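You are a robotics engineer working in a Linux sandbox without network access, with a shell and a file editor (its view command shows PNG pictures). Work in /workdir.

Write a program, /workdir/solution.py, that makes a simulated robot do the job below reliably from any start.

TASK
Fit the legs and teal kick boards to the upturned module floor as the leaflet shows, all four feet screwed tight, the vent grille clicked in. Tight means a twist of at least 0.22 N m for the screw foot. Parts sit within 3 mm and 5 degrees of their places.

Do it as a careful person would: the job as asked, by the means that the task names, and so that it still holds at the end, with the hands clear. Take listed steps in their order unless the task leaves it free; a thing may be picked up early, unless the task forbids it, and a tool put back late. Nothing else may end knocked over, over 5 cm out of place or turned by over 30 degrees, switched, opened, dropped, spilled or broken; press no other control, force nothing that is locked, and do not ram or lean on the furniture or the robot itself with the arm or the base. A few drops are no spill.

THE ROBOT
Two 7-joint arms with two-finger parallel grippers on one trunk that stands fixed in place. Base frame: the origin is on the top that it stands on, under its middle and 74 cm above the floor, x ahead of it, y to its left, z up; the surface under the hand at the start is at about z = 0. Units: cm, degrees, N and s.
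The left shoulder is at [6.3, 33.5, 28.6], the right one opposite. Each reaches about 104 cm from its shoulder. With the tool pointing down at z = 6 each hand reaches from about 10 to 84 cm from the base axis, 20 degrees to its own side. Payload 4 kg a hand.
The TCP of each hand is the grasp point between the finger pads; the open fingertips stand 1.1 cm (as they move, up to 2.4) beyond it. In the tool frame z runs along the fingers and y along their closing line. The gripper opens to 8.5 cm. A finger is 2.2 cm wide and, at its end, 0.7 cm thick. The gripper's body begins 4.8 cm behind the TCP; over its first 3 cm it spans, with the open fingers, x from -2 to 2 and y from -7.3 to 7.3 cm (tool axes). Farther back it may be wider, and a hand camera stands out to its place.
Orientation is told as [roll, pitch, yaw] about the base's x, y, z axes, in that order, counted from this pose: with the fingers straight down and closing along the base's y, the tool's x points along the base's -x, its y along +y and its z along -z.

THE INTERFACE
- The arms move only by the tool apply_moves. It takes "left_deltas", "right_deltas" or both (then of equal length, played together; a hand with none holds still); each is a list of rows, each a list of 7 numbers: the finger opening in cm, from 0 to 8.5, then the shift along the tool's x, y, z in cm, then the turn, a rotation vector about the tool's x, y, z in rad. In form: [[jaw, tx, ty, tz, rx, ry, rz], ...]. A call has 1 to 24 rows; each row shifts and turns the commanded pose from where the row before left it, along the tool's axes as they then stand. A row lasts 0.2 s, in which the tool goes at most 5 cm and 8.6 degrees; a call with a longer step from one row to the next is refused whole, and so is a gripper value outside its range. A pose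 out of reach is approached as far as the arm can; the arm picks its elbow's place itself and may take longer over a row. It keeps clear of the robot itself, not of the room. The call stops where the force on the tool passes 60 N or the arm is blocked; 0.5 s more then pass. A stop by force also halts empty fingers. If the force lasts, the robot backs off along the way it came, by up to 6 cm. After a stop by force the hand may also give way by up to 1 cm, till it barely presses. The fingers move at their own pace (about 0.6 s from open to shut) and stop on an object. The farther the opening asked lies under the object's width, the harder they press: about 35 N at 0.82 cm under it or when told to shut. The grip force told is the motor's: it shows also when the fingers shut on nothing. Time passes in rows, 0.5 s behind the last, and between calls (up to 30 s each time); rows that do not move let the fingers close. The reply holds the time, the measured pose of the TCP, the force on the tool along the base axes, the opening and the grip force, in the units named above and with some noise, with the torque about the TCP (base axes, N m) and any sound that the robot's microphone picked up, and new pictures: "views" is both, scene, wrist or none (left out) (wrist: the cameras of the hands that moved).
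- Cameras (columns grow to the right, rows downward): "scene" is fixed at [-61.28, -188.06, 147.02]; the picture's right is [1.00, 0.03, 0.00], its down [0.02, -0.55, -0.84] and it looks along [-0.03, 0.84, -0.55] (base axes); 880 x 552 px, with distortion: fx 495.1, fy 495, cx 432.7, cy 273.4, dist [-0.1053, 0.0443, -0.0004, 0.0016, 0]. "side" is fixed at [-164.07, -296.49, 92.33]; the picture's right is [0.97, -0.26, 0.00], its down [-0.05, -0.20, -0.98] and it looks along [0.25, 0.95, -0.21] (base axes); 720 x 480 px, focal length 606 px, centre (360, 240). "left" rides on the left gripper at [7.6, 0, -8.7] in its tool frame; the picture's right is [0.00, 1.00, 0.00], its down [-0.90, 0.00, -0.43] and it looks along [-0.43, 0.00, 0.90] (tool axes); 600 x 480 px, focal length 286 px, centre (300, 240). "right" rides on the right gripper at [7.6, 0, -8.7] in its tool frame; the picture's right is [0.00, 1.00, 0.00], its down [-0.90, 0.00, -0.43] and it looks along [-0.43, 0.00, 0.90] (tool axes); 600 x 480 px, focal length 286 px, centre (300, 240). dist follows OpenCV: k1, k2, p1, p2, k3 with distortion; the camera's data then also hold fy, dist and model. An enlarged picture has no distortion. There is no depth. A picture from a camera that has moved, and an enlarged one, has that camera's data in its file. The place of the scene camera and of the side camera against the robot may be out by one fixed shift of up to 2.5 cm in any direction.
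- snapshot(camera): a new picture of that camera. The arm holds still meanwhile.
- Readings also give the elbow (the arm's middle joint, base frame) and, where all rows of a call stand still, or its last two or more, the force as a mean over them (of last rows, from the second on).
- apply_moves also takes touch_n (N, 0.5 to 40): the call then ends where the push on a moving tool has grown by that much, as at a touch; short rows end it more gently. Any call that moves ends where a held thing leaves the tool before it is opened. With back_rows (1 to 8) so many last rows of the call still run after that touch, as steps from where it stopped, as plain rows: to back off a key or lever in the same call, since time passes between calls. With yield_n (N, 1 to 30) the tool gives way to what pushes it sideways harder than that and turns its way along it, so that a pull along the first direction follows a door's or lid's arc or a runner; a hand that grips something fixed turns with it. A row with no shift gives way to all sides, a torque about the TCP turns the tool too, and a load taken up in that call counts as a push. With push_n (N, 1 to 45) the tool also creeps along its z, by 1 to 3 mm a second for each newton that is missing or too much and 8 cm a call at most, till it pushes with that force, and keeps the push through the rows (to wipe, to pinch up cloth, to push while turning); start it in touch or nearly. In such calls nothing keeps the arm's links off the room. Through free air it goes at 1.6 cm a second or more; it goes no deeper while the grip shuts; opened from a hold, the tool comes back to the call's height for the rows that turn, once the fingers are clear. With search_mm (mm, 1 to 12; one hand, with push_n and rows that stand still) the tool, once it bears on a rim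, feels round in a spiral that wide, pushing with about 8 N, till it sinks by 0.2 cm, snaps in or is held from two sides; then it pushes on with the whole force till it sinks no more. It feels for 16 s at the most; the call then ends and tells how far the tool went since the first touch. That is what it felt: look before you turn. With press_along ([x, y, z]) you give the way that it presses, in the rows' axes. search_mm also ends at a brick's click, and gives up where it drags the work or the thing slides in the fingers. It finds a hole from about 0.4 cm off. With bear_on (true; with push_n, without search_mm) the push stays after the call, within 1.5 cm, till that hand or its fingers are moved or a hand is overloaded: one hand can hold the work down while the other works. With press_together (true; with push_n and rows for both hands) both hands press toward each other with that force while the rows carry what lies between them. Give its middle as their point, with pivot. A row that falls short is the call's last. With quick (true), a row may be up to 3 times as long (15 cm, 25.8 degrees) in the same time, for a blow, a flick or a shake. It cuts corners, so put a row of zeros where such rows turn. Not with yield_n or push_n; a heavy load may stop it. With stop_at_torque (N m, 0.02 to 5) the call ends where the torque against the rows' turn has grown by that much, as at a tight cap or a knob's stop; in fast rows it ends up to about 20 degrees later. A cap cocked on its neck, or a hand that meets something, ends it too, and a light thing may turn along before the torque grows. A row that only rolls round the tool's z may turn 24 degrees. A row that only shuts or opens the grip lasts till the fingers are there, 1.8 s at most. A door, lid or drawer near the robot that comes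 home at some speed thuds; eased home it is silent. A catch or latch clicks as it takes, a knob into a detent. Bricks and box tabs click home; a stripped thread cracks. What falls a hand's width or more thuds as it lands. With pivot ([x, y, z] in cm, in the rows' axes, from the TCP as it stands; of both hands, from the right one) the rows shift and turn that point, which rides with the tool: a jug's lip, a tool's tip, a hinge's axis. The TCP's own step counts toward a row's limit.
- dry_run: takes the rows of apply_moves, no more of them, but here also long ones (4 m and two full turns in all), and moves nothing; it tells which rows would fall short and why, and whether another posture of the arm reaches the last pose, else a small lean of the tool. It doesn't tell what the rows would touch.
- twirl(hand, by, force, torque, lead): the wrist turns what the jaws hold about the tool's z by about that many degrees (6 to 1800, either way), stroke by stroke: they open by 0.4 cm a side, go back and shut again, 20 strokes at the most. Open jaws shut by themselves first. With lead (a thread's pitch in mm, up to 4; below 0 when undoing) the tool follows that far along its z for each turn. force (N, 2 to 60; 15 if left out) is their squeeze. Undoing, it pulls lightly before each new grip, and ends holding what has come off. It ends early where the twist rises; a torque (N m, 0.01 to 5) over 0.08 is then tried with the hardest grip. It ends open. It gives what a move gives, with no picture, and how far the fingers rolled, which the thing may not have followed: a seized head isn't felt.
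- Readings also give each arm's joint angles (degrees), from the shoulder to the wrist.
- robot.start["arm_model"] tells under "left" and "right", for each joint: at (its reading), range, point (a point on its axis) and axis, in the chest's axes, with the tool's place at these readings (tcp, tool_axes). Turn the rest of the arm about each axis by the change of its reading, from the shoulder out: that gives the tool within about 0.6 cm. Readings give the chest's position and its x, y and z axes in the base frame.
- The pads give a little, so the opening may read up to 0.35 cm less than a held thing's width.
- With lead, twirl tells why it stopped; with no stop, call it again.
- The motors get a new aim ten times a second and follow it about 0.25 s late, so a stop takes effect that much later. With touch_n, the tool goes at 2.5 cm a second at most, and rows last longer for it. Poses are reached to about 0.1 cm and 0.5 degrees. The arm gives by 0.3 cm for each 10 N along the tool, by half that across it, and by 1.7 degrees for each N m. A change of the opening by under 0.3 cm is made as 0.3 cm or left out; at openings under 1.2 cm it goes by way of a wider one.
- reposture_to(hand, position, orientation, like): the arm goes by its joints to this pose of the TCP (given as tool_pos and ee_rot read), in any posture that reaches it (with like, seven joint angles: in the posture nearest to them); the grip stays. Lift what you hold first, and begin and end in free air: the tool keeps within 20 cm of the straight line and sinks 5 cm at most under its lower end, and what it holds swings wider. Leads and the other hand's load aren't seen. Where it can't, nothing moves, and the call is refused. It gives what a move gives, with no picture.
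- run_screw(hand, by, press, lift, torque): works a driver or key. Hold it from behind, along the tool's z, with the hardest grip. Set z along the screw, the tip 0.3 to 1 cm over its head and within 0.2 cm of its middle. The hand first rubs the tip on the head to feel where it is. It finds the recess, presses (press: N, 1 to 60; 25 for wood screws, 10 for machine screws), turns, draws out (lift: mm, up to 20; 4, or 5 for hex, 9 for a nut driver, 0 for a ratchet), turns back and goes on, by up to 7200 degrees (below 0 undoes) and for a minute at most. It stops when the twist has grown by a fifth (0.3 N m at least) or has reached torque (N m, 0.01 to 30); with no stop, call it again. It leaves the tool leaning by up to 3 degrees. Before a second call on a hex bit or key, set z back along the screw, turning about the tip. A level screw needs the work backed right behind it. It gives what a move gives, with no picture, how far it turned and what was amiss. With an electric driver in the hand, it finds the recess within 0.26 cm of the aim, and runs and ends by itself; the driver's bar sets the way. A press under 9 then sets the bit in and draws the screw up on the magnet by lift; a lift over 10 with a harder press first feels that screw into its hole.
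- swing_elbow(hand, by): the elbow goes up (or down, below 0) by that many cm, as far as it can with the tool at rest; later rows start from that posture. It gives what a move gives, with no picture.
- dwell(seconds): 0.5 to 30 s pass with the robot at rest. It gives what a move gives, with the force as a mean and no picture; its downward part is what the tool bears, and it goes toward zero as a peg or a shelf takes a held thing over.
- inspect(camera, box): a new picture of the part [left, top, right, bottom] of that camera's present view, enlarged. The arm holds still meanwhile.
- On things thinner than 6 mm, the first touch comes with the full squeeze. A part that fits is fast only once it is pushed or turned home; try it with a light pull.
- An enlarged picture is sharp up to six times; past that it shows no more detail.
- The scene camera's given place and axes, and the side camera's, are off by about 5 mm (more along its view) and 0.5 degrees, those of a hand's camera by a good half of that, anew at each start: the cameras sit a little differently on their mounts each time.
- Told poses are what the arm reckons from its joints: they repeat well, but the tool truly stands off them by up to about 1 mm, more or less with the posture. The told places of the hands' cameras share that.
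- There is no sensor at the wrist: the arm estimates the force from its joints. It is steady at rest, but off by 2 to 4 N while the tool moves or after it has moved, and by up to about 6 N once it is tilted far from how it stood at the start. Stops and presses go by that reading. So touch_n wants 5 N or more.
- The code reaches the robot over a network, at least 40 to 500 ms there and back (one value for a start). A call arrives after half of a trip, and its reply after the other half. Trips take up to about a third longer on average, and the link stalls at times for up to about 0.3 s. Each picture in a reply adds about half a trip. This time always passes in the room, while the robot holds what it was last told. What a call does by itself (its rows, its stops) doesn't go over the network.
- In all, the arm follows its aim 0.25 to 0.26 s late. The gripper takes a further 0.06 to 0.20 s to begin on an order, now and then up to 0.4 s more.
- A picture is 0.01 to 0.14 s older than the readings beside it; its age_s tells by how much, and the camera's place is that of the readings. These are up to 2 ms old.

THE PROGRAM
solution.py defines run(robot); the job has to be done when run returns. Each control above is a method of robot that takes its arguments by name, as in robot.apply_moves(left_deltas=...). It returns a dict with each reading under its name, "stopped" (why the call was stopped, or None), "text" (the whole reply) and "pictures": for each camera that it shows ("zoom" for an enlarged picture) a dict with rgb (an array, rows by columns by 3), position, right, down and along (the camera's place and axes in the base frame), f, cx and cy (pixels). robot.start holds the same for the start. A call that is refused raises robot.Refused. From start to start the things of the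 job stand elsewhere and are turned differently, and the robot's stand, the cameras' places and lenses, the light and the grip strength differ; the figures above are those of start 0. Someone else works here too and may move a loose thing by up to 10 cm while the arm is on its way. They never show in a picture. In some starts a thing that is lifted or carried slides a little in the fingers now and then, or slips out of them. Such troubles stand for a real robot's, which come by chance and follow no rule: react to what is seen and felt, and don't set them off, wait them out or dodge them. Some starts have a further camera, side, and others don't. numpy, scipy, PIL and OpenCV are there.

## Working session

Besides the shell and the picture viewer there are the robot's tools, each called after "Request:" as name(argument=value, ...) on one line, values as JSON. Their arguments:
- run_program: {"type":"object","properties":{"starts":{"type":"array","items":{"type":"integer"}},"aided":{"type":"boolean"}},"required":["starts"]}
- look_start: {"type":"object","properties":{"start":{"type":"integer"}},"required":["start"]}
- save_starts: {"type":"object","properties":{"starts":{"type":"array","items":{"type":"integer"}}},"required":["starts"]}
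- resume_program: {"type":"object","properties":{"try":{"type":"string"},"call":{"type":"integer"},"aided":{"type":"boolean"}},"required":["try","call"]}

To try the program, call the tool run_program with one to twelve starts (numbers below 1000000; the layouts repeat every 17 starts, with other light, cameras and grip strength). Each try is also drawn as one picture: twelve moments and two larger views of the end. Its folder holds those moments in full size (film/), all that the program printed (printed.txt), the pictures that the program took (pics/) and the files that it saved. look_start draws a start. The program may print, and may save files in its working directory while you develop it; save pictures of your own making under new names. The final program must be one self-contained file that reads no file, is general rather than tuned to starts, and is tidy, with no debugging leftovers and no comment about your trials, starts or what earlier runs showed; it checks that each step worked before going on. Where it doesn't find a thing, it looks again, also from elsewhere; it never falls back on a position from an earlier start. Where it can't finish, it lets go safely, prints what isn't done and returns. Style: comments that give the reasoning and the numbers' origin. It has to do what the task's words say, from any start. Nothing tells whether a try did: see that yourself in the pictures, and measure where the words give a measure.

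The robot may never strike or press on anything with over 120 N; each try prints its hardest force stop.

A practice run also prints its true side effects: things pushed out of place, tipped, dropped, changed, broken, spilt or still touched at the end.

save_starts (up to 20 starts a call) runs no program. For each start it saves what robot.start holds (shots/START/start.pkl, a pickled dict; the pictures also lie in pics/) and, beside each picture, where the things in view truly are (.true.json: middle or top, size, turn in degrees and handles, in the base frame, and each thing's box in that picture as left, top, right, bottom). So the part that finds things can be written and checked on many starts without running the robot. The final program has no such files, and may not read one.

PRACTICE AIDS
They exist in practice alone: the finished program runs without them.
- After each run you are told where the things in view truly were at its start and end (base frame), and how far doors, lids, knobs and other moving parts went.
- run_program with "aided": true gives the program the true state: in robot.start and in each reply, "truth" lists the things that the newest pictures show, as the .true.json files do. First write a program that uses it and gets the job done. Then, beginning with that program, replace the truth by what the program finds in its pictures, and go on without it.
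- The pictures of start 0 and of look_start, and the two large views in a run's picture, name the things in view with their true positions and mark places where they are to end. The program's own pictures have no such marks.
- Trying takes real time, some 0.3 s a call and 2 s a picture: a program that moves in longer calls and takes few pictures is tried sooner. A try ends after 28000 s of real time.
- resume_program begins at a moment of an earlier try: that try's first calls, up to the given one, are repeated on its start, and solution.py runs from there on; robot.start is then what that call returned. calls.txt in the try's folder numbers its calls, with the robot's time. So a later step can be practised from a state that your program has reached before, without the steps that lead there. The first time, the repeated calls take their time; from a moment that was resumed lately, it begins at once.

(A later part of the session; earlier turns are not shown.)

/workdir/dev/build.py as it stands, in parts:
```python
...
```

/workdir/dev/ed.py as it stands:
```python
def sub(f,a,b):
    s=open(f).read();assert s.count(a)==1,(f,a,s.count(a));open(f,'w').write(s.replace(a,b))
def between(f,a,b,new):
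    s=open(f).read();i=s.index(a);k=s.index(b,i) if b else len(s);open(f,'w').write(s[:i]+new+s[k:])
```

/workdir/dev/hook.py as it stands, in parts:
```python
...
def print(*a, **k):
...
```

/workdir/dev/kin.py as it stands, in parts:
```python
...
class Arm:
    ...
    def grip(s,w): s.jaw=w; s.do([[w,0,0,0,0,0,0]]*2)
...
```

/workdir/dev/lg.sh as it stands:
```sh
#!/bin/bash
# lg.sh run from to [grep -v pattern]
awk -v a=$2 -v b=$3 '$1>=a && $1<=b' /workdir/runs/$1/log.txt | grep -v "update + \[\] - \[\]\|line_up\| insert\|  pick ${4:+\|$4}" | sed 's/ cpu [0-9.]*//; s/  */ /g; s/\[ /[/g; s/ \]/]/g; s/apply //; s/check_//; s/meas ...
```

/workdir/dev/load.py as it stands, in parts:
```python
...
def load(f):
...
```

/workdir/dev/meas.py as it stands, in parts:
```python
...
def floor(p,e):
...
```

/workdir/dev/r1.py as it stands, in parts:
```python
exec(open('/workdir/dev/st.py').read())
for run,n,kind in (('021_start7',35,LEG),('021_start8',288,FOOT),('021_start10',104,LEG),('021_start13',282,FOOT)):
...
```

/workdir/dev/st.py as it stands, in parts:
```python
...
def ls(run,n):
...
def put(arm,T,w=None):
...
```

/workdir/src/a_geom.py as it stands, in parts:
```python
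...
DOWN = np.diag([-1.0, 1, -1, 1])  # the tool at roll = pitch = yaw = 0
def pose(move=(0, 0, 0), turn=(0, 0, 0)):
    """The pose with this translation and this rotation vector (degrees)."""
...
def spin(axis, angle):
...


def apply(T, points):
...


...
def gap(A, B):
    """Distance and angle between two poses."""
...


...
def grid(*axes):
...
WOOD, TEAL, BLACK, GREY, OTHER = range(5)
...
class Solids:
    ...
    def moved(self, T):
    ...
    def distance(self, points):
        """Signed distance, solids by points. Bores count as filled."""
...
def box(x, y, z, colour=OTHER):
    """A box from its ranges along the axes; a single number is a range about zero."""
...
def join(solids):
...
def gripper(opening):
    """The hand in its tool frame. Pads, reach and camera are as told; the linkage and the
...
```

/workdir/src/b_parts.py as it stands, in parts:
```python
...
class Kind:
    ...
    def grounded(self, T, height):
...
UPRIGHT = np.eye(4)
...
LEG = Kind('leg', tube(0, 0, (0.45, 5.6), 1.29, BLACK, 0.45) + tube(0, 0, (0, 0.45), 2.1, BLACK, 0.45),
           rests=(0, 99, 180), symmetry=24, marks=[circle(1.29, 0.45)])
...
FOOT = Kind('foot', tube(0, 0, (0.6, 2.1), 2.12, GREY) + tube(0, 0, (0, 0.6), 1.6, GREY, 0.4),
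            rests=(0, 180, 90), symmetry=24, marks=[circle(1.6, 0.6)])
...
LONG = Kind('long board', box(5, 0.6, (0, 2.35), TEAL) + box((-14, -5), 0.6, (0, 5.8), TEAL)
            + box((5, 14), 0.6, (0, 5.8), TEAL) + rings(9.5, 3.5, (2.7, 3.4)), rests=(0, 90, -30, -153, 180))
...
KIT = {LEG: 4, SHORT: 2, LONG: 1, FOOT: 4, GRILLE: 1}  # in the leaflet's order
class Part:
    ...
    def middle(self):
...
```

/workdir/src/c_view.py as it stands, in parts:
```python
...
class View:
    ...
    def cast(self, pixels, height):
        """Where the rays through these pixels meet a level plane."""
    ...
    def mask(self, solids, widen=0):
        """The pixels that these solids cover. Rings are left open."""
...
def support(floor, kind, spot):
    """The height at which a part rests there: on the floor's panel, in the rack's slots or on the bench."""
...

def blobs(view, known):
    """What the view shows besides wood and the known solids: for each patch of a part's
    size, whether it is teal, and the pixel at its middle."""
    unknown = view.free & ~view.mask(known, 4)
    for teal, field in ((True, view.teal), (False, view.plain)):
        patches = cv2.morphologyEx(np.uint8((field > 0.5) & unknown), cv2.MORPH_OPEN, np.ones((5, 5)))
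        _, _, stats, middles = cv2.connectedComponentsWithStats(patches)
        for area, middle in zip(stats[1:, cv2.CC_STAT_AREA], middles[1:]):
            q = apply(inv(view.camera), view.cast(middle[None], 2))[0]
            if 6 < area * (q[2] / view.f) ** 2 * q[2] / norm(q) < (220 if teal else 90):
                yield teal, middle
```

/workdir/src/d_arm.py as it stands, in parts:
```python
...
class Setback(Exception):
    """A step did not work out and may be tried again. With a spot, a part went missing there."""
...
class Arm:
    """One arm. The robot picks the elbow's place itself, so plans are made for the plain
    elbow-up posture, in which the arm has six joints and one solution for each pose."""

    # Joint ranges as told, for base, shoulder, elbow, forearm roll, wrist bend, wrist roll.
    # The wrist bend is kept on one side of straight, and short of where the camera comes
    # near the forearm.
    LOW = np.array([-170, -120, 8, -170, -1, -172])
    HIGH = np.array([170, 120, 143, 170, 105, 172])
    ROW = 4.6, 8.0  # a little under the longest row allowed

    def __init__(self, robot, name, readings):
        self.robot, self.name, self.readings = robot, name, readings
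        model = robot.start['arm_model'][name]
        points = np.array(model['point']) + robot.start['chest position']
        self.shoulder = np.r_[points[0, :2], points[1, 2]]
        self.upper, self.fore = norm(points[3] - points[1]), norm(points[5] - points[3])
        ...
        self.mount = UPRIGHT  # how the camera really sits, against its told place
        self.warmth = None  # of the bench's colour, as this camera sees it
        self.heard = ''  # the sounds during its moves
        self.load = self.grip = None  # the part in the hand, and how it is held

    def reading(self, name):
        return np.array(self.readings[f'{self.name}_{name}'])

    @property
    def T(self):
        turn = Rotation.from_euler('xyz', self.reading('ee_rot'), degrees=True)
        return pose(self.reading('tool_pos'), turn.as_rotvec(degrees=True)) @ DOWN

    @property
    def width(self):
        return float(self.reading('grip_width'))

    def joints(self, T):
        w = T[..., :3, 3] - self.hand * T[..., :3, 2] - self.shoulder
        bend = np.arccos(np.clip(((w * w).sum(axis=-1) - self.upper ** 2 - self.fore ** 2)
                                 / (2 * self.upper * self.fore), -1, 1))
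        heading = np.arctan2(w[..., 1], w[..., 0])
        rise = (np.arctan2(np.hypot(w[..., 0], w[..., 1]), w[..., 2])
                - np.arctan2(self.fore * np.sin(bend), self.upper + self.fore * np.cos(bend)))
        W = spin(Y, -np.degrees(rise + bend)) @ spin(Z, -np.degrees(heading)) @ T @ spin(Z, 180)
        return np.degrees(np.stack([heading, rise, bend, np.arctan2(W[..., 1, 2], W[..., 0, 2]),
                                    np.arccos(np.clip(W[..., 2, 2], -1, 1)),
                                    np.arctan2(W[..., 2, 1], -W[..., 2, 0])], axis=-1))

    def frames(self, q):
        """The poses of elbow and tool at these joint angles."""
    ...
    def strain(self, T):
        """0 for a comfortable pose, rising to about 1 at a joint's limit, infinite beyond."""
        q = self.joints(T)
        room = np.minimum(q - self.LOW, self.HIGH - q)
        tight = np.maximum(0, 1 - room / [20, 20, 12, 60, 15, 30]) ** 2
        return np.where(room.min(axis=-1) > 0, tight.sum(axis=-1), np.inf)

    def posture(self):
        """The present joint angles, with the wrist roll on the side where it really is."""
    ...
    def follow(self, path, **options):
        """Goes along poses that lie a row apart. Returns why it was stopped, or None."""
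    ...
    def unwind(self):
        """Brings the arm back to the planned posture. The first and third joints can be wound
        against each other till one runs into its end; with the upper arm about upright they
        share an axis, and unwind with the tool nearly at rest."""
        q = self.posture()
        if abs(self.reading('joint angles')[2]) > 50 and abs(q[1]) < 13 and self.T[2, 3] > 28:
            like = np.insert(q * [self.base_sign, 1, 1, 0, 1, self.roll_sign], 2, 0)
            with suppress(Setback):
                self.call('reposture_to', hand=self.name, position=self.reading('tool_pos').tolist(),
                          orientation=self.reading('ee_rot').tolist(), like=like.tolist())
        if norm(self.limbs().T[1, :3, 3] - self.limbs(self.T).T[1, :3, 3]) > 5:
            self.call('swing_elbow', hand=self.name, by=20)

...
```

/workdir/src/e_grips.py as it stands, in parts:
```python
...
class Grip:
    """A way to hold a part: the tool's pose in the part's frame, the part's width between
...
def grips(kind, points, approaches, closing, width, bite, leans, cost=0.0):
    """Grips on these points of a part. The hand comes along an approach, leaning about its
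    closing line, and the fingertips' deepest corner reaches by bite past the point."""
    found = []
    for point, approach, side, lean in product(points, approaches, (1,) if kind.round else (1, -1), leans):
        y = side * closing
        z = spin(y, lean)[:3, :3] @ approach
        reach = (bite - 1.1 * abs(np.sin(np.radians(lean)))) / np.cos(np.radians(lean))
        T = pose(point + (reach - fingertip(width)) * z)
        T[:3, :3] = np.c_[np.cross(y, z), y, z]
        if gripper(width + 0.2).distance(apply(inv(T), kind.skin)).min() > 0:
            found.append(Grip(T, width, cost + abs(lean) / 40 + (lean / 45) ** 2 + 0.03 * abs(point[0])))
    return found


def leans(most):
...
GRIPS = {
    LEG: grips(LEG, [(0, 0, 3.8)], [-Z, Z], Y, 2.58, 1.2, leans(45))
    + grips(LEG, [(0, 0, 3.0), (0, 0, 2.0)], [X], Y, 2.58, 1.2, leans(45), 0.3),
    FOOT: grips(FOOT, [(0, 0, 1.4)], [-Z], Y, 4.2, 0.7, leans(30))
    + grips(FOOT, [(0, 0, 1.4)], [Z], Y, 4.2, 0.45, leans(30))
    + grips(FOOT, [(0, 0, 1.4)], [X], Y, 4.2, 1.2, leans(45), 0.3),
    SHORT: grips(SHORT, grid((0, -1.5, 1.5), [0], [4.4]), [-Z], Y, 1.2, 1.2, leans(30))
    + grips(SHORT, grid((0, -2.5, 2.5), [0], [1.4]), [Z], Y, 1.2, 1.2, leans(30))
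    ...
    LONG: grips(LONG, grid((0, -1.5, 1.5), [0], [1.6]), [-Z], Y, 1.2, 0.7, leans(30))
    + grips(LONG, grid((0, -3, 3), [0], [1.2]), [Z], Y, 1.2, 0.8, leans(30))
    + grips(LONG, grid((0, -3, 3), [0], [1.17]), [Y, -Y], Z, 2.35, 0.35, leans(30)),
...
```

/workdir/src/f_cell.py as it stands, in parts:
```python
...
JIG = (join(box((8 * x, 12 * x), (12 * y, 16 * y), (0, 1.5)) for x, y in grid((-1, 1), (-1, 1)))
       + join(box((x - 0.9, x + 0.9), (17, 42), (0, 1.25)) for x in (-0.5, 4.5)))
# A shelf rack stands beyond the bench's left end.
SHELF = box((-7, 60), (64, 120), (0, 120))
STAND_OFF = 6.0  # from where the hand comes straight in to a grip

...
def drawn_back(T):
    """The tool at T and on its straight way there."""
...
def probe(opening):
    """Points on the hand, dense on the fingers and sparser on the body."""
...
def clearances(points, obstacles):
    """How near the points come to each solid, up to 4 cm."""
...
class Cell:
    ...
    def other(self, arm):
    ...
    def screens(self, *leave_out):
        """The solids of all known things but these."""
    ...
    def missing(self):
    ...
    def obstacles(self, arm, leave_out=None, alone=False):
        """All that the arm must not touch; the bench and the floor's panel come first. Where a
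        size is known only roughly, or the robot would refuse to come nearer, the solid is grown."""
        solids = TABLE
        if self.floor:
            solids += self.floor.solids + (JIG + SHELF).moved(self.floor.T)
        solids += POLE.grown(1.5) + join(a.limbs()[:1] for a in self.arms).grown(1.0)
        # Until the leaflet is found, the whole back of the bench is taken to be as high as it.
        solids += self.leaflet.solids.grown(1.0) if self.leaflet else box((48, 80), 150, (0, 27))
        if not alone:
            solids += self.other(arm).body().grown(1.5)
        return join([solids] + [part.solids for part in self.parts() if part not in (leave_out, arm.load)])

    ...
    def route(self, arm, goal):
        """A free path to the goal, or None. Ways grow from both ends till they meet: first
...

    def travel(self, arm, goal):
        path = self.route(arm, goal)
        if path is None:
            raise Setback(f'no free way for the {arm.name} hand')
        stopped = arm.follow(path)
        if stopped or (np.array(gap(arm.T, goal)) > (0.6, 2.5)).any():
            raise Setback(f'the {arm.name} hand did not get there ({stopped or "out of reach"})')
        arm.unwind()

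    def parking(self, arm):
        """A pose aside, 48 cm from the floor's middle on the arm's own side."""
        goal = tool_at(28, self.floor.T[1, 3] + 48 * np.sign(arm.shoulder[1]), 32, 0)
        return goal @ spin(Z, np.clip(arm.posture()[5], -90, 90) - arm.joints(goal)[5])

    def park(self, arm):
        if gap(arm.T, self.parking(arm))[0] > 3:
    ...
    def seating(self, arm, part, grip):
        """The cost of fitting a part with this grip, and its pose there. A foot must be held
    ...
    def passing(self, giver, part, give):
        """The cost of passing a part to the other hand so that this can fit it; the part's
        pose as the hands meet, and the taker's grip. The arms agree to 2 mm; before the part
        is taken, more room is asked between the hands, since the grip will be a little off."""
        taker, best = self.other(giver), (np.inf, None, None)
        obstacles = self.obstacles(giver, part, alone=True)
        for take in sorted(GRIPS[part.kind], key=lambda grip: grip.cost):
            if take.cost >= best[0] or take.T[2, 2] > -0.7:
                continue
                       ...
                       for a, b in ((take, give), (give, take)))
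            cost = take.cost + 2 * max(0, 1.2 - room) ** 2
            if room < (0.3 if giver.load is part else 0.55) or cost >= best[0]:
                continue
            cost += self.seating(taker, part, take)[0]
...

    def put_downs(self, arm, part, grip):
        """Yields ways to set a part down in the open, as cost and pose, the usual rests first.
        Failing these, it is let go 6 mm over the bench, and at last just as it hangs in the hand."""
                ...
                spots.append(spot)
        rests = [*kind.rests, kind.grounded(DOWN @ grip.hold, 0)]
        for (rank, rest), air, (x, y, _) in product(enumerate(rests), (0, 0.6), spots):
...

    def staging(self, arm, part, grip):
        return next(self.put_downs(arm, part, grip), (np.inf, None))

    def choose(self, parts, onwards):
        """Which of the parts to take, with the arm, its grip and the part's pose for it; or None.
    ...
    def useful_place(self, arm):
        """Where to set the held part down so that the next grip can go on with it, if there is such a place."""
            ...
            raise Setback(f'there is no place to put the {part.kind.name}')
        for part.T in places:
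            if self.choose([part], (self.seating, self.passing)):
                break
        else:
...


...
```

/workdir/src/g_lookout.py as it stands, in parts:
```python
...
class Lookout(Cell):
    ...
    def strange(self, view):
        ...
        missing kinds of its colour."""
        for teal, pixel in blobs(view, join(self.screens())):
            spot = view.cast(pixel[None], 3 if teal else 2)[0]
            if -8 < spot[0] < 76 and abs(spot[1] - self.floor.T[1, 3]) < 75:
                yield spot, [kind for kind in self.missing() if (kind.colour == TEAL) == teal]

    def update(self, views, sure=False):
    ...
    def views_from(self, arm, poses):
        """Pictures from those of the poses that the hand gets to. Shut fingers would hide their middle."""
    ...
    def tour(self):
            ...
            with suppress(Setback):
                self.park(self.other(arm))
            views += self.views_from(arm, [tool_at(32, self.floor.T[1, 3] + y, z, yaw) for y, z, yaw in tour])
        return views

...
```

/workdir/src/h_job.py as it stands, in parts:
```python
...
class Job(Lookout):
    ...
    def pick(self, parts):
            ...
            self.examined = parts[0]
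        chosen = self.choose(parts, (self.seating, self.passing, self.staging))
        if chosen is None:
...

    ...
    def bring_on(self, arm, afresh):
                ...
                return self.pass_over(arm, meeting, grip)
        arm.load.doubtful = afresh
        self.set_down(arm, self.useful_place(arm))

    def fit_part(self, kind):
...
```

View /workdir/pics/m.png

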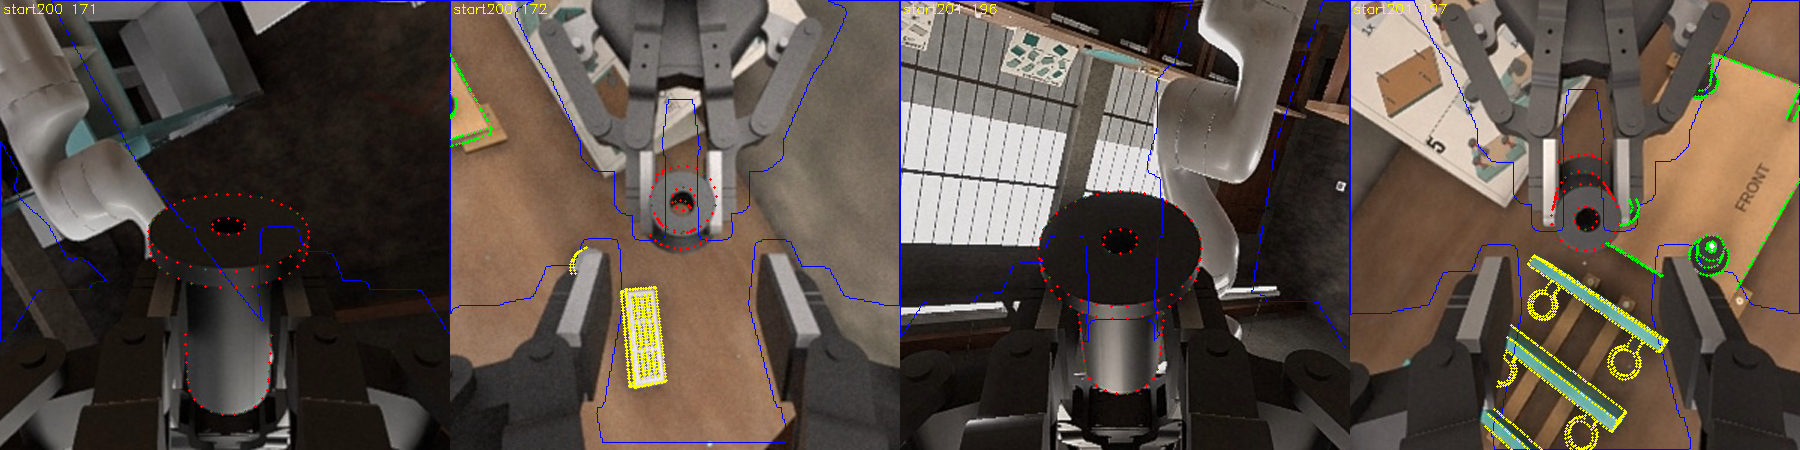

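```bash
cd /workdir && W=150 dev/lg.sh 025_start203 447 680 "floor\|\. [lr] [0-9]\|travel\|twirl" | head -90
```

```text
447 1090s recognise foot [49.6 -10.9 1.] 1 (array([49.79, -10.73, 1.05]), array([-0., 0., -1.]))
447 1090s choose [23.12 -43.83 1.05] right grip [-0.46 0. 3.13] [0.26 0. -0.97] q [-32. 33. 136. -1. 26. -1.]
451 1104s confirm 0.79 [-0.03 -0.04 -0.]
453 1107s . r 9 {'touch_n': 10.0} [23.5 -44.17 3.14] F [0.5 -0.7 2.6] w 6.19 
456 1110s hold m 0.60 d [-0.06 0.01 0.05] [-0.05 0.22 0.02] at [23.07 -43.91 9.03]
456 1110s useful_place right
456 1110s choose [31. -28. 1.05] right grip [0. 0. 2.92] [0. 0. -1.] q [11. 30. 142. 0. 8. -4.]
456 1110s set_down right 
458 1115s hold m 0.68 d [-0.02 0.03 0.04] [0.04 0.12 -0.01] at [30.99 -27.98 8.93]
459 1118s . r 12 {'touch_n': 12.0} [31.56 -27.84 5.22] F [0.5 0. 1.7] w 4.24 
460 1120s . r 9 {'touch_n': 8.0} [31.56 -27.78 3.2] F [0.3 1.6 1.5] w 4.24 
462 1123s choose [31. -28. 1.05] right grip [0. 0. 2.92] [0. 0. -1.] q [11. 30. 142. 0. 8. -4.]
465 1128s confirm 0.81 [0.06 0.11 -0.]
467 1131s . r 9 {'touch_n': 10.0} [30.95 -27.88 2.83] F [1.1 -0.3 1.4] w 6.23 
470 1135s hold m 0.49 d [0.02 0.03 0.03] [-0. 0.38 0.] at [30.98 -27.84 8.96]
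472 1138s hold m 0.50 d [0.04 0. -0.01] [0.04 0.36 -0.] at [38.34 -14.28 12.61]
476 1142s hold m 0.54 d [0.01 0. -0.02] [0.06 0.32 -0.] at [38.31 -14.41 10.24]
480 1145s hold m 0.57 d [0.01 0.01 -0.02] [0.06 0.34 -0.] at [38.28 -14.6 10.32]
484 1150s . r 5 {'touch_n': 8.0} [38.28 -14.6 11.02] F [1.6 -0.9 2.3] w 4.24 
485 1150s hold m 0.54 d [0.01 0.01 0.01] [0.06 0.4 -0.] at [38.36 -14.6 9.16]
486 1156s . r 24 {'push_n': 6} [38.38 -14.47 10.96] F [-1.2 3.9 6.3] w 4.24 
487 1157s tighten right foot
497 1358s in_place foot True [-0. -0.01 0.04 1.35]
497 1358s === fit_part foot
497 1358s choose [49.79 -10.73 1.05] right grip [0.53 0. -0.58] [-0.26 0. 0.97] q [35. 42. 109. -32. 22. -102.]
501 1371s confirm 0.93 [0.01 -0.04 0.]
503 1374s . r 9 {'touch_n': 10.0} [49.26 -10.7 2.69] F [0.5 0.4 1.4] w 6.33 
506 1378s hold m 0.69 d [-0.07 0.02 0.02] [-0.02 -0.17 0.01] at [49.79 -10.87 9.11]
506 1378s useful_place right
506 1378s choose [31. -28. 1.05] right grip [0.53 0. -0.58] [-0.26 0. 0.97] q [12. 36. 127. -1. 32. -2.]
506 1378s set_down right 
506 1378s INJECTED DROP foot [49.79 -10.86 16.42]
507 1381s . r 5 {} [47.91 -13.29 16.81] F [0.3 0.5 -0.2] w 5.4 heard: thud
508 1383s PRINT Trying again: the foot slipped out of the fingers.
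511 1390s update + [('foot', [49.5, -11.1, 1.1], 1.0)] - []
517 1407s recognise foot [49.5 -11.1 1.1] 2 (array([49.52, -10.97, 1.05]), array([0., -0., -1.]))
517 1407s choose [49.52 -10.97 1.05] left grip [0.53 0. -0.58] [-0.26 0. 0.97] q [-50. 51. 85. 16. 33. 133.]
521 1422s confirm 0.93 [0.04 0. 0.]
523 1426s . l 9 {'touch_n': 10.0} [49. -10.79 2.75] F [-0.2 0.1 0.9] w 6.19 
526 1429s hold m 0.73 d [-0.06 0.01 0.] [-0.08 -0.19 0.02] at [49.54 -10.95 9.11]
526 1429s useful_place left
526 1429s choose [31. -28. 1.05] left grip [0. 0. -0.37] [0. 0. 1.] q [-68. 64. 52. -0. 64. 7.]
526 1429s set_down left 
528 1435s hold m 0.73 d [-0.02 0.01 0.01] [-0.16 -0.19 0.04] at [31. -27.98 9.03]
529 1438s . l 12 {'touch_n': 12.0} [30.57 -28.46 4.72] F [0.4 1. 0.8] w 4.28 
530 1441s . l 9 {'touch_n': 8.0} [30.57 -28.55 2.75] F [-0.3 1. 3.] w 4.28 
532 1444s choose [31. -28. 1.05] left grip [0. 0. -0.37] [0. 0. 1.] q [-68. 64. 52. -0. 64. 7.]
535 1450s confirm 0.92 [-0.08 -0.05 0.]
537 1454s . l 9 {'touch_n': 10.0} [30.97 -28.08 2.54] F [0.4 0.6 -0.1] w 6.19 
540 1458s hold m 0.62 d [-0.02 0.01 -0.05] [0.07 -0.31 0.] at [31. -27.95 9.13]
540 1458s useful_place left
540 1458s choose [31. -28. 1.05] left grip [0. 0. -0.37] [0. 0. 1.] q [-68. 64. 52. -0. 64. 7.]
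540 1458s set_down left 
542 1462s hold m 0.66 d [0.01 0.01 -0.01] [0.04 -0.16 0.] at [31.02 -28.05 9.07]
543 1465s . l 13 {'touch_n': 12.0} [31. -27.92 4.39] F [0.9 1.3 1.4] w 4.08 
544 1468s . l 9 {'touch_n': 8.0} [31.01 -28.03 2.52] F [0.8 1. 4.2] w 4.08 
546 1470s choose [31. -28. 1.05] left grip [0. 0. -0.37] [0. 0. 1.] q [-68. 64. 52. -0. 64. 7.]
549 1475s confirm 0.91 [-0.04 0.01 0.]
551 1478s . l 9 {'touch_n': 10.0} [31.01 -27.96 2.41] F [0.2 0.8 1.3] w 6.19 
554 1481s . l 1 {} [31.08 -28.01 10.43] F [0.7 1.3 -0.1] w 0.0 stopped in row 1 (left hand): the held thing left the tool; the commanded pose is now t
554 1481s PRINT Trying again: the foot slipped out of the fingers.
557 1489s . l swing 0 {'by': 20} [28.06 42.95 31.94] F [0.8 0.1 1.5] w 0.0 
559 1493s update + [('foot', [28.3, -28.4, 1.0], 1.0)] - []
566 1509s recognise foot [28.3 -28.4 1.] 3 (array([28.26, -28.39, 1.05]), array([0., -0., 1.]))
566 1509s choose [28.26 -28.39 1.05] left grip [0. 0. 2.92] [0. 0. -1.] q [-70. 62. 55. -0. 63. 5.]
571 1527s confirm 0.85 [0.03 0. -0.]
573 1530s . l 9 {'touch_n': 10.0} [28.35 -28.31 2.8] F [0. 0.8 1.7] w 6.19 
576 1534s hold m 0.68 d [-0.3 0. 0.15] [-0.02 -2.87 -0.] at [28.25 -28.07 8.86]
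578 1540s hold m 0.51 d [0.02 0. -0.01] [-0.02 0.28 -0.] at [26.64 4.53 12.48]
581 1542s hold m 0.57 d [-0.02 0.01 -0.02] [-0.03 -0.07 -0.] at [26.63 4.47 10.26]
583 1545s . l 5 {'touch_n': 8.0} [26.83 4.53 11.39] F [0.2 1.6 6.1] w 4.05 
584 1546s hold m 0.65 d [0.01 0. 0.] [-0.02 0.13 0.] at [26.62 4.51 9.38]
585 1551s . l 24 {'push_n': 6} [26.7 4.46 10.96] F [3.2 2.6 5.1] w 4.01 
586 1553s tighten left foot
596 1753s in_place foot True [-0.02 -0.02 -0.06 0.87]
596 1753s === fit_part foot
596 1753s choose [48.13 1.27 2.08] left grip [-1.02 0. 1.4] [1. 0. 0.] q [-46. 47. 94. 24. 39. -9.]
599 1761s confirm 0.92 [-0.04 0.03 -0.]
601 1764s . l 9 {'touch_n': 10.0} [47.74 1.31 3.11] F [-0.1 1.2 1.5] w 6.29 
604 1768s hold m 0.64 d [-0.04 -0. -0.] [-0. -0.05 -0.02] at [48.11 1.34 10.09]
604 1768s useful_place left
604 1768s choose None
604 1768s choose None
604 1768s choose None
604 1768s choose None
604 1768s choose None
604 1768s choose None
604 1768s choose None
604 1768s choose None
604 1768s choose None
```

```bash
cd /workdir && cat > dev/e.py <<'E'
exec(open('dev/ed.py').read())
f='src/f_cell.py'
between(f,"# A shelf rack stands","STAND_OFF =","""# The bench, in the floor's frame; a wall stands behind it and a shelf rack beyond its left end.
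BENCH = box((-39, 41), 65, (-4, 0))
ROOM = box((41, 60), 150, (0, 150)) + box((-7, 60), (64, 120), (0, 120))
""")
sub(f,"(JIG + SHELF)","(JIG + ROOM)")
between(f,"    def travel(","    def parking(",'''    def travel(self, arm, goal):
        # An arm that is badly wound up would swing its elbow out: it first goes where it can unwind.
        heading, *_, roll = arm.posture()
        detour = [arm.frames(np.array([np.clip(heading, -45, 45), 0, 100, 0, 80, roll]))[1]] * (arm.winding > 70)
        for stop in detour + [goal]:
            path = self.route(arm, stop)
            if path is not None:
                stopped = arm.follow(path)
                if stopped or (np.array(gap(arm.T, stop)) > (0.6, 2.5)).any():
                    raise Setback(f'the {arm.name} hand did not get there ({stopped or "out of reach"})')
                arm.unwind()
        if path is None:
            raise Setback(f'no free way for the {arm.name} hand')

''')
between(f,"        for take in sorted(GRIPS","            cost = take.cost",'''        # On a round part the two pairs of fingers stand crosswise.
        rolls = spin(Z, np.array([90, -90] if part.kind.round else [0]))
        takes = [Grip(roll @ grip.T, grip.width, grip.cost) for grip in GRIPS[part.kind] if grip.T[2, 2] < -0.7 for roll in rolls]
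        for take in sorted(takes, key=lambda grip: grip.cost):
            if take.cost >= best[0]:
                break
            room = min(clearances(apply(poses, probe(opening)), gripper(b.width).moved(b.T)).min()
                       for a, b in ((take, give), (give, take))
                       for poses, opening in ((drawn_back(a.T), a.opening), (a.T, a.width)))
''')
sub(f,"""    def put_downs(self, arm, part, grip):
        \"\"\"Yields ways to set a part down in the open, as cost and pose, the usual rests first.""","""    def put_downs(self, arm, part, grip, upright=False):
        \"\"\"Yields ways to set a part down in the open, as cost and pose, the usual rests first.""")
sub(f,"rests = [*kind.rests, kind.grounded(DOWN @ grip.hold, 0)]","rests = [UPRIGHT] if upright else [*kind.rests, kind.grounded(DOWN @ grip.hold, 0)]")
sub(f,"""    def staging(self""","""    def standing(self, arm, part, grip):
        return next(self.put_downs(arm, part, grip, upright=True), (np.inf, None))

    def staging(self""")
sub(f,"""        for part.T in places:
            if self.choose([part], (self.seating, self.passing)):
""","""        for onward, part.T in product((self.seating, self.passing, self.standing), places):
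            if self.choose([part], [onward]):
""")
f='src/d_arm.py'
sub(f,"""    # near the forearm.
    LOW = np.array([-170, -120""","""    # near the forearm. The base keeps from turning backward, which would wind up the arm.
    LOW = np.array([-125, -120""")
sub(f,"HIGH = np.array([170,","HIGH = np.array([125,")
sub(f,"room / [20, 20,","room / [35, 20,")
sub(f,"""    def joints(self, T):""","""    @property
    def winding(self):
        \"\"\"How far the upper arm is rolled, which in the planned posture it is not.\"\"\"
        return abs(self.reading('joint angles')[2])

    def joints(self, T):""")
sub(f,"abs(self.reading('joint angles')[2]) > 50","self.winding > 50")
f='src/c_view.py'
sub(f,'''def blobs(view, known):
    """What the view shows besides wood and the known solids: for each patch of a part's
    size, whether it is teal, and the pixel at its middle."""
    unknown = view.free & ~view.mask(known, 4)
''','''def blobs(view, bench, known):
    """What the view shows on the bench besides wood and the known solids: for each patch of a
    part's size, whether it is teal, and the pixel at its middle."""
    unknown = view.free & view.mask(bench, -3) & ~view.mask(known[known.colour != WOOD], 4)
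''')
f='src/b_parts.py'
f='src/g_lookout.py'
sub(f,"""        for teal, pixel in blobs(view, join(self.screens())):
            spot = view.cast(pixel[None], 3 if teal else 2)[0]
            if -8 < spot[0] < 76 and abs(spot[1] - self.floor.T[1, 3]) < 75:
                yield spot, [kind for kind in self.missing() if (kind.colour == TEAL) == teal]
""","""        for teal, pixel in blobs(view, BENCH.moved(self.floor.T), join(self.screens())):
            yield view.cast(pixel[None], 3 if teal else 2)[0], [kind for kind in self.missing() if (kind.colour == TEAL) == teal]
""")
sub(f,"""                self.park(self.other(arm))
                return next(iter(self.views_from(arm, [T])), None)
""","""                with suppress(Setback):
                    self.park(self.other(arm))
                return next(iter(self.views_from(arm, [T])), None)
""")
f='src/f_cell.py'
sub(f,"BENCH = box((-39, 41), 65, (-4, 0))","BENCH = box((-39, 41), 65, (-0.1, 0))")
f='src/h_job.py'
sub(f,"""        arm.load.doubtful = afresh
""","""        arm.load.doubtful = afresh
        self.failed.append(self.choice)
""")
sub(f,"self.choose(parts, (self.seating, self.passing, self.staging))","self.choose(parts, (self.seating, self.passing, self.standing, self.staging))")
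E
python dev/e.py; cat > dev/t2.py <<'E'
# symbolic rehearsal of recovery plans: t2.py run n kind
import sys
_a=sys.argv[1:]
exec(open('/workdir/dev/st.py').read())
def rehearse(j,kind,T,most=8):
    part=Part(kind,T);others=[p for p in j.loose if p.kind is kind];j.loose=[p for p in j.loose if p is not others[0]]+[part];j.failed=[];steps_=''
    for a in j.arms: put(a,j.parking(a),8.5);a.load=None
    for _ in range(most):
        arm=next((a for a in j.arms if a.load),None)
        if arm is None:
            c=j.choose([part],(j.seating,j.passing,j.standing,j.staging))
            if c is None: return steps_+' NOGRIP'
            part,arm,grip,part.T=c;ch=part,arm,grip;j.loose.remove(part);arm.load,arm.grip=part,grip;steps_+=' pick'+arm.name[0]
        elif j.seating(arm,part,arm.grip)[1] is not None: return steps_+' seat'
        else:
            _,m,g=j.passing(arm,part,arm.grip)
            if m is not None: arm.load=None;o=j.other(arm);o.load,o.grip=part,g;steps_+=' pass'
            else:
                j.failed.append(ch)
                try: part.T=j.useful_place(arm)
                except Setback: return steps_+' NOPLACE'
                arm.load=None;j.loose.append(part);steps_+=' put(%.0f,%.0f,z%.1f)'%(*part.middle[:2],part.T[2,2])
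    return steps_+' LOOP'
rng=np.random.default_rng(int(_a[4]) if len(_a)>4 else 0)
for i in range(int(_a[3])):
    j=ls(_a[0],int(_a[1]));kind=[k for k in KIT if k.name.startswith(_a[2])][0]
    while True:
        r=rng.integers(1 if kind.usual==1 else 0,len(kind.rests));spot=np.array([rng.uniform(10,50),j.floor.T[1,3]+rng.uniform(-40,30),0]);yaw=rng.uniform(0,360)
        if kind is LEG: r=1
        rest=kind.rests[r];T=pose(spot+support(j.floor,kind,spot)*Z,yaw*Z)@pose(-Part(kind,rest).middle*[1,1,0])@rest
        ob=j.obstacles(j.left,alone=True)
        if ob.distance(apply(T,kind.skin)).min()>-0.05: break
    t=time.process_time();print('rest',r,'at',(spot-j.floor.T[:3,3]).round(),'yaw %.0f'%yaw,rehearse(j,kind,T),'%.0fs'%(time.process_time()-t),flush=True)
E
(timeout 550 python dev/t2.py 025_start200 78 leg 14 > /tmp/a.txt 2>&1 &  timeout 550 python dev/t2.py 025_start203 596 foot 14 > /tmp/b.txt 2>&1; wait); cat /tmp/a.txt /tmp/b.txt
```

```text
rest 1 at [-12. -37.   0.] yaw 6  pickr pass seat 2s
rest 1 at [-22.  20.   0.] yaw 12  NOGRIP 0s
rest 1 at [-16.  20.   0.] yaw 195  NOGRIP 0s
rest 1 at [4. 5. 0.] yaw 222  pickl pass seat 2s
rest 1 at [-17.  11.   0.] yaw 189  NOGRIP 0s
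rest 1 at [-8.  0.  0.] yaw 116  pickr put(35,-8,z-0.2) pickl seat 3s
rest 1 at [ -9. -13.   0.] yaw 320  pickl put(35,-8,z-0.2) pickr seat 4s
rest 1 at [-13.   4.   0.] yaw 30  pickr put(35,-8,z-0.2) pickr seat 2s
rest 1 at [15. -9.  0.] yaw 344  pickr seat 1s
rest 1 at [ -3. -10.   0.] yaw 223  pickl pass seat 2s
rest 1 at [15. -8.  0.] yaw 273  pickl put(35,-8,z-0.2) pickr seat 3s
rest 1 at [-3. -3.  0.] yaw 283  pickl pass seat 3s
rest 1 at [-18.  11.   0.] yaw 334  NOGRIP 0s
rest 1 at [-22.  20.   0.] yaw 353  NOGRIP 0s
rest 2 at [-12. -37.  -0.] yaw 6  pickl pass seat 1s
rest 2 at [10. 24. -0.] yaw 218  pickl pass seat 1s
rest 2 at [-22.  20.  -0.] yaw 12  pickr pass seat 1s
rest 2 at [-15.  20.  -0.] yaw 195  pickl pass seat 1s
rest 1 at [ 4.  5. -0.] yaw 222  pickr pass seat 4s
rest 1 at [-7. 30. -0.] yaw 353  pickl pass seat 2s
rest 2 at [-17.  11.  -0.] yaw 189  pickl pass seat 1s
rest 2 at [-13.   4.  -0.] yaw 30  NOGRIP 0s
rest 1 at [  9. -23.  -0.] yaw 316  pickr pass seat 2s
rest 2 at [-20. -16.  -0.] yaw 54  pickr put(31,-28,z1.0) pickl seat 1s
rest 2 at [  9. -24.  -0.] yaw 19  pickr pass seat 1s
rest 1 at [ -6. -26.  -0.] yaw 33  pickr pass seat 2s
rest 2 at [ 15. -14.  -0.] yaw 38  pickr pass seat 1s
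rest 2 at [15. -9. -0.] yaw 344  NOGRIP 0s
```

```bash
cd /workdir && (timeout 550 python dev/t2.py 025_start203 277 short 14 > /tmp/a.txt 2>&1 &  timeout 550 python dev/t2.py 025_start203 316 long 14 > /tmp/b.txt 2>&1; wait); cat /tmp/a.txt /tmp/b.txt
```

```text
rest 3 at [-22.  20.  -0.] yaw 12  pickl pass seat 3s
rest 4 at [-15.  20.  -0.] yaw 195  pickr pass seat 6s
rest 2 at [-8.  0. -0.] yaw 116  pickl seat 0s
rest 4 at [  9. -24.  -0.] yaw 19  pickr pass seat 2s
rest 2 at [ -6. -26.  -0.] yaw 33  pickr seat 0s
rest 3 at [-22.  20.  -0.] yaw 353  pickl pass seat 2s
rest 4 at [ 1. -1. -0.] yaw 291  pickr pass seat 8s
rest 4 at [-10. -27.  -0.] yaw 317  pickr pass seat 3s
rest 3 at [-19.  29.  -0.] yaw 206  NOGRIP 0s
rest 1 at [-10. -27.  -0.] yaw 242  pickl pass seat 1s
rest 3 at [ 1.  2. -0.] yaw 346  pickl pass seat 4s
rest 1 at [-20.  -5.  -0.] yaw 268  pickl pass seat 1s
rest 4 at [ 17. -27.  -0.] yaw 347  pickr pass seat 3s
rest 2 at [10. -6. -0.] yaw 293  pickr seat 0s
rest 3 at [-22.  20.  -0.] yaw 12  pickl pass seat 2s
rest 4 at [-15.  20.  -0.] yaw 195  pickr pass seat 3s
rest 2 at [ -6. -26.  -0.] yaw 33  NOGRIP 0s
rest 2 at [-10. -21.  -0.] yaw 311  NOGRIP 0s
rest 3 at [-19.  29.  -0.] yaw 206  pickl pass seat 1s
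rest 3 at [ 1.  2. -0.] yaw 346  pickr pass seat 2s
rest 1 at [-20.  -5.  -0.] yaw 268  pickl pass seat 1s
rest 1 at [-19. -12.  -0.] yaw 314  pickl pass seat 1s
rest 2 at [-17. -35.  -0.] yaw 25  NOGRIP 0s
rest 4 at [ 17. -27.  -0.] yaw 347  pickr pass seat 1s
rest 2 at [10. -6. -0.] yaw 293  pickr seat 0s
rest 4 at [ 13. -34.  -0.] yaw 255  pickr pass seat 3s
rest 4 at [-13. -15.  -0.] yaw 150  pickl pass seat 1s
rest 3 at [-19.   9.  -0.] yaw 118  pickl pass seat 3s
```

```bash
cd /workdir && cat > dev/e.py <<'E'
exec(open('dev/ed.py').read())
f='src/e_grips.py'
sub(f,"""    + grips(FOOT, [(0, 0, 1.4)], [X], Y, 4.2, 1.2, leans(45), 0.3),""","""    + grips(FOOT, [(0, 0, 1.4)], [X], Y, 4.2, 1.2, leans(45), 0.3)
    + grips(FOOT, [(0, 0, 1.05)], [X], Z, 2.1, 0.8, [0], 1),""")
sub(f,"""    + grips(LONG, grid((0, -3, 3), [0], [1.2]), [Z]""","""    + grips(LONG, grid((-6.3, 6.3), [0], [4.4]), [-Z], Y, 1.2, 1.2, leans(30), 1.5)
    + grips(LONG, grid((0, -3, 3), [0], [1.2]), [Z]""")
sub(f,"(1,) if kind.round else (1, -1)","(1,) if kind.round and not closing[2] else (1, -1)")
E
python dev/e.py; (timeout 550 python dev/t2.py 025_start203 596 foot 14 > /tmp/a.txt 2>&1 &  timeout 550 python dev/t2.py 025_start203 316 long 14 > /tmp/b.txt 2>&1; wait); cat /tmp/a.txt /tmp/b.txt | grep -v "pick. pass seat"; python dev/build.py drop=0.6 seed=1
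```

```text
rest 2 at [-20. -16.  -0.] yaw 54  pickr put(31,-28,z1.0) pickl seat 1s
rest 2 at [ -6. -26.  -0.] yaw 33  pickl seat 0s
rest 2 at [-10. -21.  -0.] yaw 311  pickr seat 0s
rest 2 at [-17. -35.  -0.] yaw 25  pickl seat 0s
rest 2 at [10. -6. -0.] yaw 293  pickr seat 0s
1835 lines
```

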